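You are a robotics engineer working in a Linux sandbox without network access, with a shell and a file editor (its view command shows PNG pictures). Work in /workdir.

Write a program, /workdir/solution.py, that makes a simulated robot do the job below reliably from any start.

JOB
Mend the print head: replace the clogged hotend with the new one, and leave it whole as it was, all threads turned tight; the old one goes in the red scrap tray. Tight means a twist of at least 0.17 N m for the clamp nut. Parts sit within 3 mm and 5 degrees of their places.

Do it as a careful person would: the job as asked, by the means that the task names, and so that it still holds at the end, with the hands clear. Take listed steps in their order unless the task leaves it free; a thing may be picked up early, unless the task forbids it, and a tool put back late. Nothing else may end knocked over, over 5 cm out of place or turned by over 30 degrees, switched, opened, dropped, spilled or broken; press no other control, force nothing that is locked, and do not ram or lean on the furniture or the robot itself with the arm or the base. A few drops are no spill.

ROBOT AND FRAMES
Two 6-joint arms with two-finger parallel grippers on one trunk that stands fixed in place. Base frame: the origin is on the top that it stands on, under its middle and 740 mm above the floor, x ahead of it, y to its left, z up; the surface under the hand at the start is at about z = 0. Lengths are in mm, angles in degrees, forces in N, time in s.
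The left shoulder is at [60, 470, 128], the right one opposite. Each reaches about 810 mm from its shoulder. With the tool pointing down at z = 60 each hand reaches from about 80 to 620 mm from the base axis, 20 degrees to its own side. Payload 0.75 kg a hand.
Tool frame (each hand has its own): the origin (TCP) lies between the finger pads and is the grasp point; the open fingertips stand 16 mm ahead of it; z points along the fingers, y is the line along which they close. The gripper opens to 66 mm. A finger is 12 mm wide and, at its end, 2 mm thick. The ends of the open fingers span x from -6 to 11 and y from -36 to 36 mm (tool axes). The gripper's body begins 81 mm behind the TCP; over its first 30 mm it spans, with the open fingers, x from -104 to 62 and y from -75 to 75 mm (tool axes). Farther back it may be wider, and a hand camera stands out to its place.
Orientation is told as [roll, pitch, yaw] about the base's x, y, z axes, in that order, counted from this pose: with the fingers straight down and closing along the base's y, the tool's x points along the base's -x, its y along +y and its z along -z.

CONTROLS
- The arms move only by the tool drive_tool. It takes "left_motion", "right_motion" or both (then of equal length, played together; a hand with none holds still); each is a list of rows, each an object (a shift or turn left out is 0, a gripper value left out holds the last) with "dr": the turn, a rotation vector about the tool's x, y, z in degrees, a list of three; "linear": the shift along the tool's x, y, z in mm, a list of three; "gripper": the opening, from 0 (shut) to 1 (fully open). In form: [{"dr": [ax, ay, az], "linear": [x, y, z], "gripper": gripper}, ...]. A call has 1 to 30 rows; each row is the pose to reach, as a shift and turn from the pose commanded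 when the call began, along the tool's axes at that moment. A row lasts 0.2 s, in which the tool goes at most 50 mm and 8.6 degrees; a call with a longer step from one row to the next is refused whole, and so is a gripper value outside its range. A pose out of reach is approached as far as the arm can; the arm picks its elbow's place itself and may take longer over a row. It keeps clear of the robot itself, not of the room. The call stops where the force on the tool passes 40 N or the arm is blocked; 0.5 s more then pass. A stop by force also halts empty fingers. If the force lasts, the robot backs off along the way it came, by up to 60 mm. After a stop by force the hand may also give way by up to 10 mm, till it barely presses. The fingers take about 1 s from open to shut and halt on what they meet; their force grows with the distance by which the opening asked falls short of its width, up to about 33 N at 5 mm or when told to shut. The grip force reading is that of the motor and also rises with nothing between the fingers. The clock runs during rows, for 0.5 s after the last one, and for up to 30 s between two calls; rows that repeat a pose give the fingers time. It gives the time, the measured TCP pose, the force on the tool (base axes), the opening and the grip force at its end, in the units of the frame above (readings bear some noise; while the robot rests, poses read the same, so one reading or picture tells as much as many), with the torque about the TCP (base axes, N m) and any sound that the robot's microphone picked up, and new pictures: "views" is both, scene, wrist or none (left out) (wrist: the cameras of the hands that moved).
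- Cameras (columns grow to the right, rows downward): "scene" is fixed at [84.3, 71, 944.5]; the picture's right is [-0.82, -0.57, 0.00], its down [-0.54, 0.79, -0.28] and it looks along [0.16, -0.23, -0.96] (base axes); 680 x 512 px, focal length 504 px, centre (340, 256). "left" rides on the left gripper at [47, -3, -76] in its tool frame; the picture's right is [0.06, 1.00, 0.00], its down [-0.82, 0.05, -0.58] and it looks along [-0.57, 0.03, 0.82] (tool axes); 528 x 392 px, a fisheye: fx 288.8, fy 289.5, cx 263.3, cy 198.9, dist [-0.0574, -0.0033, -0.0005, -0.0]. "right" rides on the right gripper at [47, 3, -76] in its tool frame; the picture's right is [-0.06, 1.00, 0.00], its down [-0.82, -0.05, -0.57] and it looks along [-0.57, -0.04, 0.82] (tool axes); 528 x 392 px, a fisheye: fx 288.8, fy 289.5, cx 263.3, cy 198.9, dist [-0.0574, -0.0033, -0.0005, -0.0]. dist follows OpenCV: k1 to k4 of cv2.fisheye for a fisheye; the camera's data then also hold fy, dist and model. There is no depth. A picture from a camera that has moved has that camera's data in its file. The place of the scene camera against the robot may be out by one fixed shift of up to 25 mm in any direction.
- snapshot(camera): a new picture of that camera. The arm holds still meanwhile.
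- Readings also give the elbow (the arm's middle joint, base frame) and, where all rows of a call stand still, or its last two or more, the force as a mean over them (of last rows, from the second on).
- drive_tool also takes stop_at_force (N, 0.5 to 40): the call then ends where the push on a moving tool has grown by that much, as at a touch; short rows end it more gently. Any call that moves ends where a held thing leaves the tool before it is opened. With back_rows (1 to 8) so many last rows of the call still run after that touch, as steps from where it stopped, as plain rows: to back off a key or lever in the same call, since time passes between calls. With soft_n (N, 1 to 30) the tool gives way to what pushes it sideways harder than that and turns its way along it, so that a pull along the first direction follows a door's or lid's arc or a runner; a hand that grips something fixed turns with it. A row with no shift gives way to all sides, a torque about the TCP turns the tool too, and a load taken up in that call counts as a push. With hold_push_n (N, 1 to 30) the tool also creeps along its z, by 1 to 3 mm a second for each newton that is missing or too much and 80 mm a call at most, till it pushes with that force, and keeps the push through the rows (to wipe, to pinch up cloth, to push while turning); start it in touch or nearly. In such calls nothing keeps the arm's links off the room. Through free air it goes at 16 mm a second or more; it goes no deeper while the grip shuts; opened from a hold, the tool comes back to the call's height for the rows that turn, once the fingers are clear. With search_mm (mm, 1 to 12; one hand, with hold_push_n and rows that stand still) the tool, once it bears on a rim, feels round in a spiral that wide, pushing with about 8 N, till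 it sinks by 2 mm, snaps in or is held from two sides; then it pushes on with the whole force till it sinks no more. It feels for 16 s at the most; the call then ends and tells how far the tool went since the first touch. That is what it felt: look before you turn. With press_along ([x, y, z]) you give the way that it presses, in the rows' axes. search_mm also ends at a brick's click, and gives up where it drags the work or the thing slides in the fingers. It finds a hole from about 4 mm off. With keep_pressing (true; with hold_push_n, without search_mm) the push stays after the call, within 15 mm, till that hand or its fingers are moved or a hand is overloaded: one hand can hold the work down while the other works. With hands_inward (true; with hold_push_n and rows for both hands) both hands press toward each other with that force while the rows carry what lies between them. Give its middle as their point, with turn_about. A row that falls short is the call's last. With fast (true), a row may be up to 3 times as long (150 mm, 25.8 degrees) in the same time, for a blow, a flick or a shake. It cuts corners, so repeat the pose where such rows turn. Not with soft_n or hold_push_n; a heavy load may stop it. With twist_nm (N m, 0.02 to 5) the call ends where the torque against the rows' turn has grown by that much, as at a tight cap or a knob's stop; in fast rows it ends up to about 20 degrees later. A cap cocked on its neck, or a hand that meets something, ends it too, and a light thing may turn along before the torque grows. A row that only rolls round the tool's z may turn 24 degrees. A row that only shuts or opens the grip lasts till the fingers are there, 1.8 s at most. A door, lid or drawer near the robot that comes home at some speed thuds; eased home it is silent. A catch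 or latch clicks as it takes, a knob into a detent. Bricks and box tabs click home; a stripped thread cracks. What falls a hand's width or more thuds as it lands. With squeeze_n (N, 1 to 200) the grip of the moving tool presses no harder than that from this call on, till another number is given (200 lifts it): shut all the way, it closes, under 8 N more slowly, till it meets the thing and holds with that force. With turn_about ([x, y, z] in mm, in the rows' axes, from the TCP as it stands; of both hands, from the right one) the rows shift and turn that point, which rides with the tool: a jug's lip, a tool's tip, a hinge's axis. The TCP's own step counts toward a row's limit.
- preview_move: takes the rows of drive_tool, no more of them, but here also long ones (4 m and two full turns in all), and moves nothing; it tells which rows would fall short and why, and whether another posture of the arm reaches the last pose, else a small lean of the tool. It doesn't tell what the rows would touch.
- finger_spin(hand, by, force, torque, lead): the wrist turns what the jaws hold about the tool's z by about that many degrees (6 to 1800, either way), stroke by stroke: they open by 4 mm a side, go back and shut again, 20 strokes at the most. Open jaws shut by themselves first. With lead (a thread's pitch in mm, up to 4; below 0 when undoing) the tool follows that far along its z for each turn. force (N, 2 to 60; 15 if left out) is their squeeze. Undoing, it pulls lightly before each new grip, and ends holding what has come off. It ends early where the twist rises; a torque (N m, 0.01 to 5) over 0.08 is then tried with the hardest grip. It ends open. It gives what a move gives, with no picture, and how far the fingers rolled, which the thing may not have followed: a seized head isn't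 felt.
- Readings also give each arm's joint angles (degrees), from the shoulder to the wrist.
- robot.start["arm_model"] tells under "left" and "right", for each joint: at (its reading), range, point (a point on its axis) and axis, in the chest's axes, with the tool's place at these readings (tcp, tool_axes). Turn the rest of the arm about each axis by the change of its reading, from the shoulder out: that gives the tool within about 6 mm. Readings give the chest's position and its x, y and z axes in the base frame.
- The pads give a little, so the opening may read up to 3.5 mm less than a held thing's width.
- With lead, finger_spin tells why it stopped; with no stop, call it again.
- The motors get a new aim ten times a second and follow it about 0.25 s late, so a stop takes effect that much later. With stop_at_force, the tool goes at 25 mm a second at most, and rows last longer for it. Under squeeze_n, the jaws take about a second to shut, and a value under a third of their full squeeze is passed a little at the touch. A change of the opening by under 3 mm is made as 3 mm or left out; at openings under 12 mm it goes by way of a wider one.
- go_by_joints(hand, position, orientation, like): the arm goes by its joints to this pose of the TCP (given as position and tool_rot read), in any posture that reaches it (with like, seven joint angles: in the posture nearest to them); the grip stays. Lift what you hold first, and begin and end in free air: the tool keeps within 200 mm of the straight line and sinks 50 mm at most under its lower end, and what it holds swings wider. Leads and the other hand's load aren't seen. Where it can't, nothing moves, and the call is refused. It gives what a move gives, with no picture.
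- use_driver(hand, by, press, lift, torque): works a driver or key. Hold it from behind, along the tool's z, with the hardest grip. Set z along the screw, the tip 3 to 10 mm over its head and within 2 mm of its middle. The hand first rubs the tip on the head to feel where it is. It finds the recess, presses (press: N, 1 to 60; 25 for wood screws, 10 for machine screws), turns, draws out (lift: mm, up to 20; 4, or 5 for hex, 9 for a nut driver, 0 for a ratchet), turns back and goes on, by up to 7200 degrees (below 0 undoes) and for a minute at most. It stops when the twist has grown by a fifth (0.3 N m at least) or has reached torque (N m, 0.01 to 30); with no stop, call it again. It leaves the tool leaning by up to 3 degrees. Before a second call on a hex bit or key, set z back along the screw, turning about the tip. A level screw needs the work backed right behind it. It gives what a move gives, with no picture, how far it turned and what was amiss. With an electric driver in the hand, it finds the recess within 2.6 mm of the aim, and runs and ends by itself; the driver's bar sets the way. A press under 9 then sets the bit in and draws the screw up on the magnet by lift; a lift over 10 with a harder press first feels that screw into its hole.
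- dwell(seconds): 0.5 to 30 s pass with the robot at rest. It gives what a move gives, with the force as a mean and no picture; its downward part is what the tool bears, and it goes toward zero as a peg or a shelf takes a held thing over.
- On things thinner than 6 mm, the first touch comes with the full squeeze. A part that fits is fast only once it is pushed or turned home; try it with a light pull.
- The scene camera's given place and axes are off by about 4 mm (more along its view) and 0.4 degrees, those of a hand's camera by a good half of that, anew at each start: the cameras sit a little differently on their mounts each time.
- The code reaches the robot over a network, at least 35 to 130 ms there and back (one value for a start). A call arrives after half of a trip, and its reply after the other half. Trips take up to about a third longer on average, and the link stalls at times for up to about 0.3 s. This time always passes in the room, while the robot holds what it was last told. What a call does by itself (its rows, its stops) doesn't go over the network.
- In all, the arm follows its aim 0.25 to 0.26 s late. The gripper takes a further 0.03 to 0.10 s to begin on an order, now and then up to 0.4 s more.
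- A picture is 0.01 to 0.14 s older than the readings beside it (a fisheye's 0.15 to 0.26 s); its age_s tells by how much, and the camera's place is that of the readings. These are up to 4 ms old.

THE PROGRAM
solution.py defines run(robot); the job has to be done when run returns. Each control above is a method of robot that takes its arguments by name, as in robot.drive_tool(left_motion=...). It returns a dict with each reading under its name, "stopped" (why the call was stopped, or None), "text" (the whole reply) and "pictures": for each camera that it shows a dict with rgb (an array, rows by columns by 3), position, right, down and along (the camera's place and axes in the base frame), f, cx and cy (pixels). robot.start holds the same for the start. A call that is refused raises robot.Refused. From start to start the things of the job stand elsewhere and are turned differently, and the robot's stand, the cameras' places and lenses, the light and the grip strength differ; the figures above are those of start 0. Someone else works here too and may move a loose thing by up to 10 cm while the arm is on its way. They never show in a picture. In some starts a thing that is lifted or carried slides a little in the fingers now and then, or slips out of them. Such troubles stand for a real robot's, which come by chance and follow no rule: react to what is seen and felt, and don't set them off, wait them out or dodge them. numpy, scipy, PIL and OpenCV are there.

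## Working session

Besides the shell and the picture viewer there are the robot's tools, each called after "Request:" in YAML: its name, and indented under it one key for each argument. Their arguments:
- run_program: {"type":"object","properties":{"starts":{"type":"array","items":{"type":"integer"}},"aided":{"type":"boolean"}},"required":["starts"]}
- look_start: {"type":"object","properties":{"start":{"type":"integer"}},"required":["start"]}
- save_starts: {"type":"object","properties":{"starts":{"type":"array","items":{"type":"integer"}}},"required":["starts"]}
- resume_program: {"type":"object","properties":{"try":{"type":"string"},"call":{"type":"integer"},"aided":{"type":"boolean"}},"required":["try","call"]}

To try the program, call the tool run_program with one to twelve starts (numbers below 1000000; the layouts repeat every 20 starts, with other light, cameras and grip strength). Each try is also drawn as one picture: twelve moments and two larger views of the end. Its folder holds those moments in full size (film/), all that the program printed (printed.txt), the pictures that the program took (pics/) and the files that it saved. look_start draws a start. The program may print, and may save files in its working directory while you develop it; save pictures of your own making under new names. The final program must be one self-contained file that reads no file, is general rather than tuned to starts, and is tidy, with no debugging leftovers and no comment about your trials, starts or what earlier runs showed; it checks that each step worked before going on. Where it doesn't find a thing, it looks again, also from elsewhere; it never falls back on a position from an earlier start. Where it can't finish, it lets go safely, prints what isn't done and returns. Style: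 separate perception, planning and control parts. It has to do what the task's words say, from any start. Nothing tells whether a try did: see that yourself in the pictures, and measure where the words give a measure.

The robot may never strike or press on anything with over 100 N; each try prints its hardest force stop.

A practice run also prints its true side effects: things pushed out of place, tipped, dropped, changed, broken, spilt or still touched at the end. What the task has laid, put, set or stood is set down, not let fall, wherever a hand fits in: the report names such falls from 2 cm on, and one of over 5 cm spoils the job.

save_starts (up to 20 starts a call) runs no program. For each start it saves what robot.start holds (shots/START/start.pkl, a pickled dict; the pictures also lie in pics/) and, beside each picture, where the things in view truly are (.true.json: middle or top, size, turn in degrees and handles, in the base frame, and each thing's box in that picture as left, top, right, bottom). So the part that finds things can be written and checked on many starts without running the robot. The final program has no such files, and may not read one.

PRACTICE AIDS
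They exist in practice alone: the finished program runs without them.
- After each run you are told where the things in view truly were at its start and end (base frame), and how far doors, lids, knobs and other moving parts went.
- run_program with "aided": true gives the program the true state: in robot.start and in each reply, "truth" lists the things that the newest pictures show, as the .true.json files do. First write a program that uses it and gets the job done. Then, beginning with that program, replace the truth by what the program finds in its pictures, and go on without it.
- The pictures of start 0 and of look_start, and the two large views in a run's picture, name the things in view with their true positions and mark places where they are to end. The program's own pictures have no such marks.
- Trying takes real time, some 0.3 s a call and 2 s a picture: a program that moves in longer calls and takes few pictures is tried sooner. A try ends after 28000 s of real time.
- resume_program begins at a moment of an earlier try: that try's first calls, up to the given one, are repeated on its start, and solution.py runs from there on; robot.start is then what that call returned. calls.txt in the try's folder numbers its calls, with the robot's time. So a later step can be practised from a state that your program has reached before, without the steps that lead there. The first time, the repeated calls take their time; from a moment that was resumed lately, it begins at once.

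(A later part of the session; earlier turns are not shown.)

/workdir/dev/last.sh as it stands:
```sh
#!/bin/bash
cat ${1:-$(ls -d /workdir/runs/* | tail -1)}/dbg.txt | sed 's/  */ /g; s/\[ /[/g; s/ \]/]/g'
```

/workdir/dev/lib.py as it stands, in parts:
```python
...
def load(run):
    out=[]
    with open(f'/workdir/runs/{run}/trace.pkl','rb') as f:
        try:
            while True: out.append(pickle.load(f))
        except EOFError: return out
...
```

```bash
cd /workdir && dev/last.sh runs/015_start0 | cut -c1-220 | sed -n 1,200p | grep -v "^settled" | head -90
```

```text
grip 36 34.90 0.10
look back 0.45 168.49 innov [-0.72 -1.44 0.7 0.05 0.06 0.17] doubt [0.24 0.15 0.19 0.13 0.25 0.12] pos [0.77 -16.26 68.04]
NOT settled [-0.74 0.25 -0.92 -0.26 0.12 -0.18]
pre t 290.20 pose [0.41 -18.12 67.92 0.32 0.29 -97.73] lag [0.17 0.33 -0.06 -0.17 0.39 -0.12] F [0. 0. 0.7] M [0.06 -0.07 0.03] w 34.90
grip 15 22.30 32.80
shut t 292.30 pose [-0.16 -19.33 67.67 -0.11 0.09 -97.74] lag [0.16 0.3 -0.06 -0.12 0.01 -0.15] F [0.9 -0.2 1.3] M [-0.11 0.05 -0.02] w 22.30
pull t 293.50 pose [-0.17 -19.13 67.67 -0.11 0.1 -97.84] lag [0.15 0.04 -0.18 -0.1 0. -0.27] F [-1. -0.9 0.4] M [-0.11 0.12 0.] w 22.30
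pull t 294.80 pose [-0.17 -19.12 67.68 -0.04 0.01 -97.84] lag [0.11 -0.16 -0.39 0.02 0.06 -0.34] F [-0.4 -1.8 0.] M [0.06 -0.03 -0.01] w 22.30
pull t 296.00 pose [-0.17 -18.83 67.68 -0.02 0.16 -97.74] lag [0.15 -0.39 -0.54 -0.09 0.11 -0.16] F [0.2 0.9 -1.6] M [-0.12 0.08 -0.02] w 22.30
look pulled 0.48 187.78 innov [0.68 -0.03 -0.43 0.06 -0.37 -0.2] doubt [0.21 0.15 0.19 0.13 0.22 0.12] pos [-0.19 -19.36 67.31]
rolled t 302.20 pose [-0.81 -19.13 67.82 0.05 0.04 -139.33] lag [-0.03 0.29 0.06 0.08 -0.09 -0.66] F [-1. -1.3 7.1] M [-0.11 -0.09 -0.04] w 22.30
look rolled 0.45 161.35 innov [0.01 -0.28 -0.11 -0.52 0.29 -0.24] doubt [0.17 0.19 0.22 0.17 0.19 0.11] pos [-0.66 -19.33 67.71]
grip 36 36.30 0.10
look back 0.46 181.77 innov [0.2 -0.02 0.12 0.02 -0.28 0.07] doubt [0.21 0.15 0.19 0.14 0.21 0.12] pos [-0.45 -18.78 67.06]
pre t 312.00 pose [-0.29 -17.83 68.19 -0.28 -0.31 -98.71] lag [-0.11 0.07 -0.5 -0.05 0.58 0.08] F [-1.5 -1.6 -0.7] M [0.07 -0.03 -0.01] w 36.30
grip 15 22.60 32.50
shut t 313.70 pose [-0.28 -18.33 68.67 -0.46 -0.44 -98.92] lag [-0.1 0.07 -0.39 0.01 0.29 -0.14] F [0.3 0.3 0.6] M [-0.08 0.08 0.04] w 22.60
pull t 314.90 pose [-0.38 -18.44 68.67 -0.46 -0.44 -99.02] lag [-0.1 -0.13 -0.61 0.02 0.32 -0.24] F [-1.6 -1.5 -2.5] M [0.13 -0.05 0.01] w 22.60
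pull t 316.10 pose [-0.08 -18.13 69.07 -0.46 -0.44 -99.02] lag [-0.09 -0.41 -0.62 0.03 0.22 -0.23] F [0. 1.5 -3.3] M [-0.16 0.03 -0.02] w 22.60
look pulled 0.48 186.61 innov [-0.06 -0.12 -0.02 -0.05 -0.07 0.08] doubt [0.22 0.16 0.19 0.14 0.23 0.12] pos [-0. -18.1 69.06]
rolled t 322.40 pose [0.41 -18.7 69.47 -0.26 -0.63 -138.94] lag [-0.04 0.15 -0.37 0.07 0.21 -0.55] F [-2.3 -1.2 1.3] M [-0.07 -0.22 -0.04] w 22.60
look rolled 0.49 171.45 innov [-0.17 0.33 -0.37 -0.05 0.31 -0.03] doubt [0.17 0.18 0.22 0.17 0.18 0.11] pos [0.29 -18.42 69.13]
grip 36 35.50 0.10
look back 0.45 176.27 innov [0.35 -0.14 0.48 0.16 -0.13 0.07] doubt [0.21 0.16 0.19 0.14 0.22 0.12] pos [0.19 -18.03 69.28]
pre t 328.60 pose [0.19 -18.03 69.28 -0.39 -0.36 -98.37] lag [-0.07 0.07 -0.3 0. 0.28 -0.] F [0.3 -1. -1.2] M [0.08 -0.04 0.] w 35.50
grip 15 22.90 27.80
shut t 330.00 pose [0.1 -18.24 69.26 -0.55 -0.34 -98.37] lag [-0.04 0.03 -0.24 -0.06 0.13 0.04] F [-1.9 -2.2 0.] M [0.09 -0.07 -0.01] w 22.90
pull t 331.20 pose [0.1 -18.24 69.26 -0.55 -0.34 -98.37] lag [-0.04 -0.2 -0.41 -0.05 0.14 0.04] F [-1.3 -1.9 -0.8] M [0.07 -0.02 -0.02] w 22.90
pull t 332.50 pose [0.19 -18.33 69.27 -0.48 -0.43 -98.27] lag [-0.07 -0.4 -0.62 0.07 0.2 0.08] F [-0.1 -1.1 -1.6] M [-0.07 0.04 0.04] w 22.90
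pull t 333.70 pose [0.19 -18.23 69.37 -0.48 -0.43 -98.27] lag [-0.08 -0.63 -0.75 0.08 0.19 0.07] F [-0.1 0.4 -2.2] M [-0.13 0.09 -0.06] w 22.90
look pulled 0.47 184.77 innov [0.04 0.06 0.06 0.12 -0.08 -0.02] doubt [0.22 0.16 0.19 0.14 0.23 0.12] pos [0.17 -18.24 69.41]
rolled t 340.00 pose [0.58 -18.05 69.72 -0.33 -0.4 -138.54] lag [0.01 0.07 -0.22 -0.1 0.21 -0.05] F [0.6 0.2 1.3] M [-0.08 -0.01 0.04] w 22.90
look rolled 0.48 166.71 innov [0.39 0.21 -0.28 -0.09 -0.07 -0.12] doubt [0.18 0.19 0.22 0.17 0.19 0.11] pos [0.19 -18.12 69.46]
grip 36 35.90 0.00
look back 0.47 185.50 innov [0.13 0.15 0.01 0.25 -0.2 0.01] doubt [0.21 0.16 0.19 0.14 0.21 0.12] pos [0.56 -17.86 69.32]
pre t 348.30 pose [0.05 -17.96 69.6 -0.28 -0.42 -98.52] lag [-0.04 -0.54 -0.43 0.08 0.05 -0.06] F [-0.9 -1.3 -0.9] M [0.01 -0.01 0.02] w 35.90
grip 15 22.90 26.10
shut t 349.50 pose [0.05 -17.96 69.7 -0.28 -0.42 -98.52] lag [-0.04 -0.53 -0.43 0.08 0.03 -0.06] F [-0.5 0.5 0.8] M [-0.08 0.04 -0.01] w 22.90
pull t 350.70 pose [0.45 -17.56 70.21 -0.19 -0.35 -98.52] lag [-0.01 -0.76 -0.48 0.05 0.03 -0.02] F [0.3 1.5 0.1] M [-0.07 0.07 -0.01] w 22.90
pull t 351.90 pose [0.25 -17.45 71.01 -0.19 -0.35 -98.52] lag [-0.03 -0.93 -0.59 0.07 -0.09 -0.05] F [-2.1 -3.2 -1.5] M [0.05 0.02 -0.01] w 22.90
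pull t 353.40 pose [0.75 -16.76 72.66 0.17 -0.08 -98.52] lag [0.03 -0.97 -0.74 -0.06 0.08 0.06] F [-0.9 -1.5 -2.] M [-0.06 0.04 0.] w 22.90
look pulled 0.49 206.26 innov [0.64 0.5 -0.43 0.11 -0.29 -0.18] doubt [0.25 0.18 0.21 0.15 0.25 0.12] pos [0.49 -17.05 72.38]
rolled t 359.60 pose [0.17 -16.74 73.2 0.31 0.05 -138.97] lag [-0.06 -0.18 -0.23 -0.01 0.06 -0.5] F [-0.5 0.6 -0.7] M [-0.06 0.03 -0.03] w 22.90
look rolled 0.49 169.90 innov [-0.15 -0.18 0.25 -0.1 -0.09 -0.03] doubt [0.19 0.2 0.23 0.18 0.19 0.11] pos [0.39 -16.76 73.44]
```

```bash
cd /workdir && sed -n '/^def run/,$p' runs/012_start0/solution.py; dev/last.sh runs/012_start0 | cut -c1-200 | grep -v "^look" | head -40; python3 - <<'E'
import pickle,numpy as np
np.set_printoptions(precision=1,suppress=True,linewidth=200)
st=pickle.load(open('shots/0/start.pkl','rb')); print(st.keys()); m=st['arm_model']['right']
for k in m: print(k,np.array(m[k]).tolist())
for n in (1,2,3,5,7,11,17,19):
    st=pickle.load(open(f'shots/{n}/start.pkl','rb')); print(n,[st[k] for k in ('left_position','left_tool_rot','right_position','right_tool_rot')])
E
```

```text
def run(robot):
    L=Hand(robot,'left'); A=Hand(robot,'right'); L.setup(); A.setup()
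    trace('start',start=robot.start)
    A.go(down(20,-190,200))
    L.go(down(20,120,140)); L.grip(44); L.calibrate(); L.grip(66)
    L.go(down(0,40,120,roll=-15)); L.look()
    L.go(lp(45,48,-45,(20,10,75))); L.look(); L.to(lp(45,48,-45,(19,3,50)),across=1,height=1); L.look(); L.grip(0); L.look()
    L.to(lp(45,48,-45,(19,3,44)),across=1,height=1); L.say('L')
    for i in range(12):
        L.push((0,0,-4)); L.say('Lpush')
        if L.force[2]>20: break
    L.look('pressing')
    A.go(down(-20,-110,130,pitch=-20)); A.grip(44); A.calibrate(); A.grip(66)
    A.go(down(-45,-20,100,pitch=-20)); A.look(); A.to(down(-30,0,78,pitch=-20),across=1); A.look()
    A.to(down(-30,0,50,pitch=-20),speed=10); A.look(); A.say('pre')
    A.grip(48,n=3); A.say('gripped'); A.look('gripped')
    for i in range(14):
        A.push((0,0,2.5)); A.say('pull'); dbg('   L',A.reply['left_position'],A.reply['left_contact_force'],[l for l in A.reply['text'].split('\n') if 'sound' in l or 'heard' in l])
        if A.pose[2,3]>58: break
    A.look('pulled')
    A.go(down(-30,0,72,pitch=-20)); A.parts.pop('shroud'); A.look('up')
    L.lag=np.zeros(6); L.go(lp(45,48,-45,(25,15,70)),speed=10); L.go(down(60,330,200))
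    A.lag=np.zeros(6); A.go(down(-35,0,95,pitch=-20)); A.look('up2'); A.go(down(-35,-100,95,pitch=-20),speed=25); A.go(down(91,-110,95,pitch=-20),speed=25); A.to(down(91,-110,47,pitch=-20),speed=12,across=1,height=1); A.look('park')
    for i in range(8):
        A.push((0,0,-3)); A.say('set')
        if A.force[2]>3: break
    A.grip(66); A.go(down(85,-110,95,pitch=-20)); A.parts['shroud']=shift(90,-110,9.3)
    for T in (down(-15,0,85),down(-25,0,75,pitch=-25),down(-15,-10,85,yaw=80),down(-15,10,85,yaw=-80),down(-10,0,85,yaw=170)):
        A.go(T,hold=2); A.look('open')
    A.go(down(0,-18,90)); A.grip(44); A.look('nut'); A.to(down(0,-18,78)); A.look('nut'); A.to(down(0,-18,63),speed=8); A.look('nut'); A.settle(down(0,-18,63)); A.say('pre')
    trace('state',errors=A.errors,mount=A.mount,bal=A.bal,work=A.work)
    for i in range(4):
        r=robot.finger_spin(hand='right',by=-360,force=30,torque=1.0,lead=-1.0); A._read(r); A.command=A.joints.copy(); dbg(r['text']); A.say('spin'); A.look('spin')
        if A.reply['right_finger_force']>3: break
grip 44 43.90 0.00
mount [50.03 -2.98 -74.35 -28.17 -26.46 83.63] 0.66 [0.28 0.22 0.3 0.14 0.17 0.09]
grip 66 66.00 0.00
settled 0 [0.36 0.39 -0.92 -0.14 0.14 -0.02]
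grip 0 0.00 26.00
settled 0 [0.69 0.43 -0.63 0.02 -0.15 0.18]
L t 15.80 pose [29.85 10.35 53.37 -33.91 34.15 -0.13] lag [-0.09 0.4 0.34 -0.35 -0.4 -0.17] F [-0.2 -0.1 0.8] M [0.02 0.1 -0.06] w 0.00
Lpush t 17.00 pose [29.77 9.37 51.98 -34.06 33.87 -0.21] lag [-0.2 0.79 0.5 -1.3 -0.05 0.03] F [-0.1 -0.6 8.1] M [-0.09 0.08 0.03] w 0.00
Lpush t 18.20 pose [29.75 9.45 51.98 -33.92 33.83 -0.46] lag [-0.22 1.14 1.04 -2.05 -0.36 -0.] F [-1.2 -1.1 12.6] M [-0.15 0.05 0.09] w 0.00
Lpush t 19.40 pose [29.65 9.55 51.99 -33.8 33.44 -0.67] lag [-0.31 1.75 1.19 -2.65 -0.24 0.04] F [0.3 -2.4 17.6] M [-0.19 0.23 -0.05] w 0.00
Lpush t 20.60 pose [29.55 9.65 51.89 -33.86 33.24 -1.02] lag [-0.33 2.26 1.39 -3.5 -0.26 0.36] F [0.2 -2. 21.8] M [-0.22 0.24 0.04] w 0.00
grip 44 43.90 0.20
mount [46.81 4.37 -76.67 -26.87 -28.64 90.26] 0.63 [0.28 0.27 0.3 0.16 0.17 0.1]
grip 66 66.00 0.00
settled 0 [0.06 0.64 0.35 -0.03 0.05 -0.02]
NOT settled [-0.33 0.73 0.3 0.43 0.2 0.1]
pre t 42.20 pose [-29.18 -1.22 49.04 -0.36 -19.94 -0.12] lag [0.32 -0.29 0.27 -0.03 -0.48 0.25] F [-0.2 1. 0.8] M [-0.11 0.02 0.01] w 66.00
grip 48 55.40 32.90
gripped t 44.30 pose [-29.33 -0.32 49.15 -0.18 -20.04 -0.18] lag [0.24 -0.31 0.32 0.06 -0.35 0.04] F [1.1 0.1 -0.1] M [-0.16 -0.01 -0.05] w 55.40
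pull t 45.60 pose [-29.33 -0.4 49.05 -0.13 -20.05 -0.09] lag [0.25 -0.52 0.11 -0.15 -0.31 0.13] F [0. 1.5 -0.5] M [-0.24 0.19 -0.11] w 55.40
 L [318.4, -44.1, 52.0] [1.2, -1.9, 22.0] []
pull t 46.90 pose [-29.37 -0.08 49.37 -0.21 -20.34 -0.01] lag [0.1 -0.79 0. -0.01 -0.42 -0.1] F [-1.3 -1.5 -0.3] M [0.02 0.05 -0.04] w 55.40
 L [318.4, -44.1, 51.9] [0.7, -1.0, 22.3] ['heard: pop']
pull t 48.10 pose [-29.66 -0.28 50.68 -0.12 -20.44 0.01] lag [0.04 -0.79 -0.28 -0.14 -0.45 -0.16] F [-0.4 -0.5 -0.8] M [-0.04 0.08 -0.05] w 55.40
 L [318.5, -44.0, 51.9] [0.2, -1.5, 24.1] []
pull t 49.30 pose [-29.68 -0.07 50.79 -0.1 -20.54 0.11] lag [-0.01 -1.01 -0.46 -0.25 -0.43 -0.18] F [-2.1 -3.7 0.3] M [0.02 0.12 -0.02] w 55.40
 L [318.5, -44.0, 51.9] [-0.4, -0.7, 23.4] []
pull t 50.50 pose [-29.79 0.03 51.19 -0.18 -20.64 0.19] lag [-0.08 -1.24 -0.56 -0.36 -0.58 -0.18] F [-1.8 -1.5 -1.4] M [-0.19 0.13 -0.09] w 55.40
 L [318.5, -43.9, 51.9] [-0.6, 0.2, 24.0] []
pull t 51.80 pose [-29.79 0.03 51.19 -0.18 -20.64 0.19] lag [-0.08 -1.46 -0.74 -0.58 -0.58 -0.19] F [-2.4 -2. -3.2] M [-0.03 0.12 -0.06] w 55.40
 L [318.6, -43.9, 51.9] [0.1, 0.0, 24.8] []
pull t 53.00 pose [-29.69 -0.05 51.29 -0.19 -20.74 0.19] lag [-0.1 -1.66 -0.95 -0.68 -0.57 -0.28] F [-3.2 -4.3 -4.9] M [0.04 0.14 -0.06] w 55.40
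 L [318.6, -43.9, 51.9] [0.1, 0.7, 22.9] []
pull t 54.20 pose [-29.82 0.37 52.1 -0.3 -21.03 0.07] lag [-0.27 -1.93 -0.95 -0.57 -0.86 -0.67] F [-4.8 -5.7 -5.2] M [-0.23 0.24 -0.18] w 55.40
 L [318.6, -43.8, 51.9] [-0.2, 2.1, 22.5] []
pull t 55.50 pose [-29.63 0.67 53.32 -0.18 -21.04 0.28] lag [-0.24 -2.01 -1.1 -0.85 -0.85 -0.37] F [-4.4 -5.7 -5.8] M [-0.21 0.21 -0.17] w 55.40
 L [319.0, -43.5, 51.9] [-0.2, 1.0, 23.3] []
pull t 56.70 pose [-29.64 0.68 53.73 -0.09 -21.14 0.2] lag [-0.28 -2.16 -1.34 -0.97 -0.8 -0.55] F [-5.5 -7.5 -6.4] M [-0.12 0.22 -0.17] w 55.40
 L [319.0, -43.4, 51.9] [0.2, 0.8, 23.6] []
pull t 57.90 pose [-25.47 3.44 61.75 0.78 -22.07 0.46] lag [-0.11 -1.77 -1.03 -0.48 -0.77 -0.31] F [-2.6 -6.5 -6.1] M [-0.03 -0.02 -0.09] w 55.40
dict_keys(['stopped', 'text', 'time', 'left_position', 'left_tool_rot', 'left_contact_force', 'left_wrist_torque', 'left_gripper_width', 'left_finger_force', 'left_joint angles', 'left_elbow', 'right_position', 'right_tool_rot', 'right_contact_force', 'right_wrist_torque', 'right_gripper_width', 'right_finger_force', 'right_joint angles', 'right_elbow', 'chest position', 'chest axes', 'pictures', 'arm_model'])
at [49.2, 0.11, 0.0, 72.39, 0.03, 108.37, 48.99]
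range [[-175.0, 175.0], [-104.0, 70.0], [0.0, 0.0], [2.0, 178.0], [-175.0, 175.0], [-105.0, 126.0], [-175.0, 175.0]]
point [[60.0, -470.0, -48.0], [60.0, -470.0, 0.0], [60.0, -470.0, 0.0], [99.3, -424.5, 299.9], [223.9, -280.1, 360.0], [286.2, -207.9, 390.1], [285.2, -209.0, 285.4]]
axis [[0.0, 0.0, 1.0], [-0.757, 0.6534, 0.0], [0.0, 0.0, 0.0], [-0.757, 0.6534, 0.0], [0.6231, 0.722, 0.3006], [-0.7571, 0.6533, 0.0005], [-0.0103, -0.0112, -0.9999]]
slides [False, False, False, False, False, False, False]
tcp [284.2, -210.1, 190.4]
tool_axes [[-1.0, -0.003, 0.0096], [-0.0031, 0.9999, -0.0112], [-0.0095, -0.0112, -0.9999]]
1 [[341.5, 87.0, 258.3], [0.8, 0.5, -0.3], [312.1, -278.8, 340.3], [-0.6, 0.6, 0.1]]
2 [[351.2, 35.2, 223.2], [0.8, 0.6, -0.3], [339.7, -293.7, 283.9], [-0.4, 0.6, 0.1]]
3 [[396.5, 469.5, 280.5], [0.1, 0.8, 0.1], [341.4, -400.9, 285.7], [0.0, 0.8, 0.1]]
5 [[350.5, 36.2, 223.4], [0.8, 0.6, -0.3], [283.6, -209.9, 290.8], [-0.5, 0.6, 0.3]]
7 [[394.8, 470.9, 203.4], [0.0, 0.7, 0.0], [279.9, -311.1, 328.6], [-0.6, 0.6, 0.1]]
11 [[343.5, 76.8, 223.6], [0.9, 0.6, -0.4], [290.2, -202.5, 310.4], [-0.6, 0.5, 0.2]]
17 [[341.0, 87.6, 223.7], [0.7, 0.5, -0.3], [360.8, -293.0, 225.0], [-0.3, 0.8, 0.2]]
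19 [[396.2, 469.5, 277.6], [0.1, 0.9, 0.0], [329.0, -482.7, 282.9], [0.1, 0.8, -0.1]]
```

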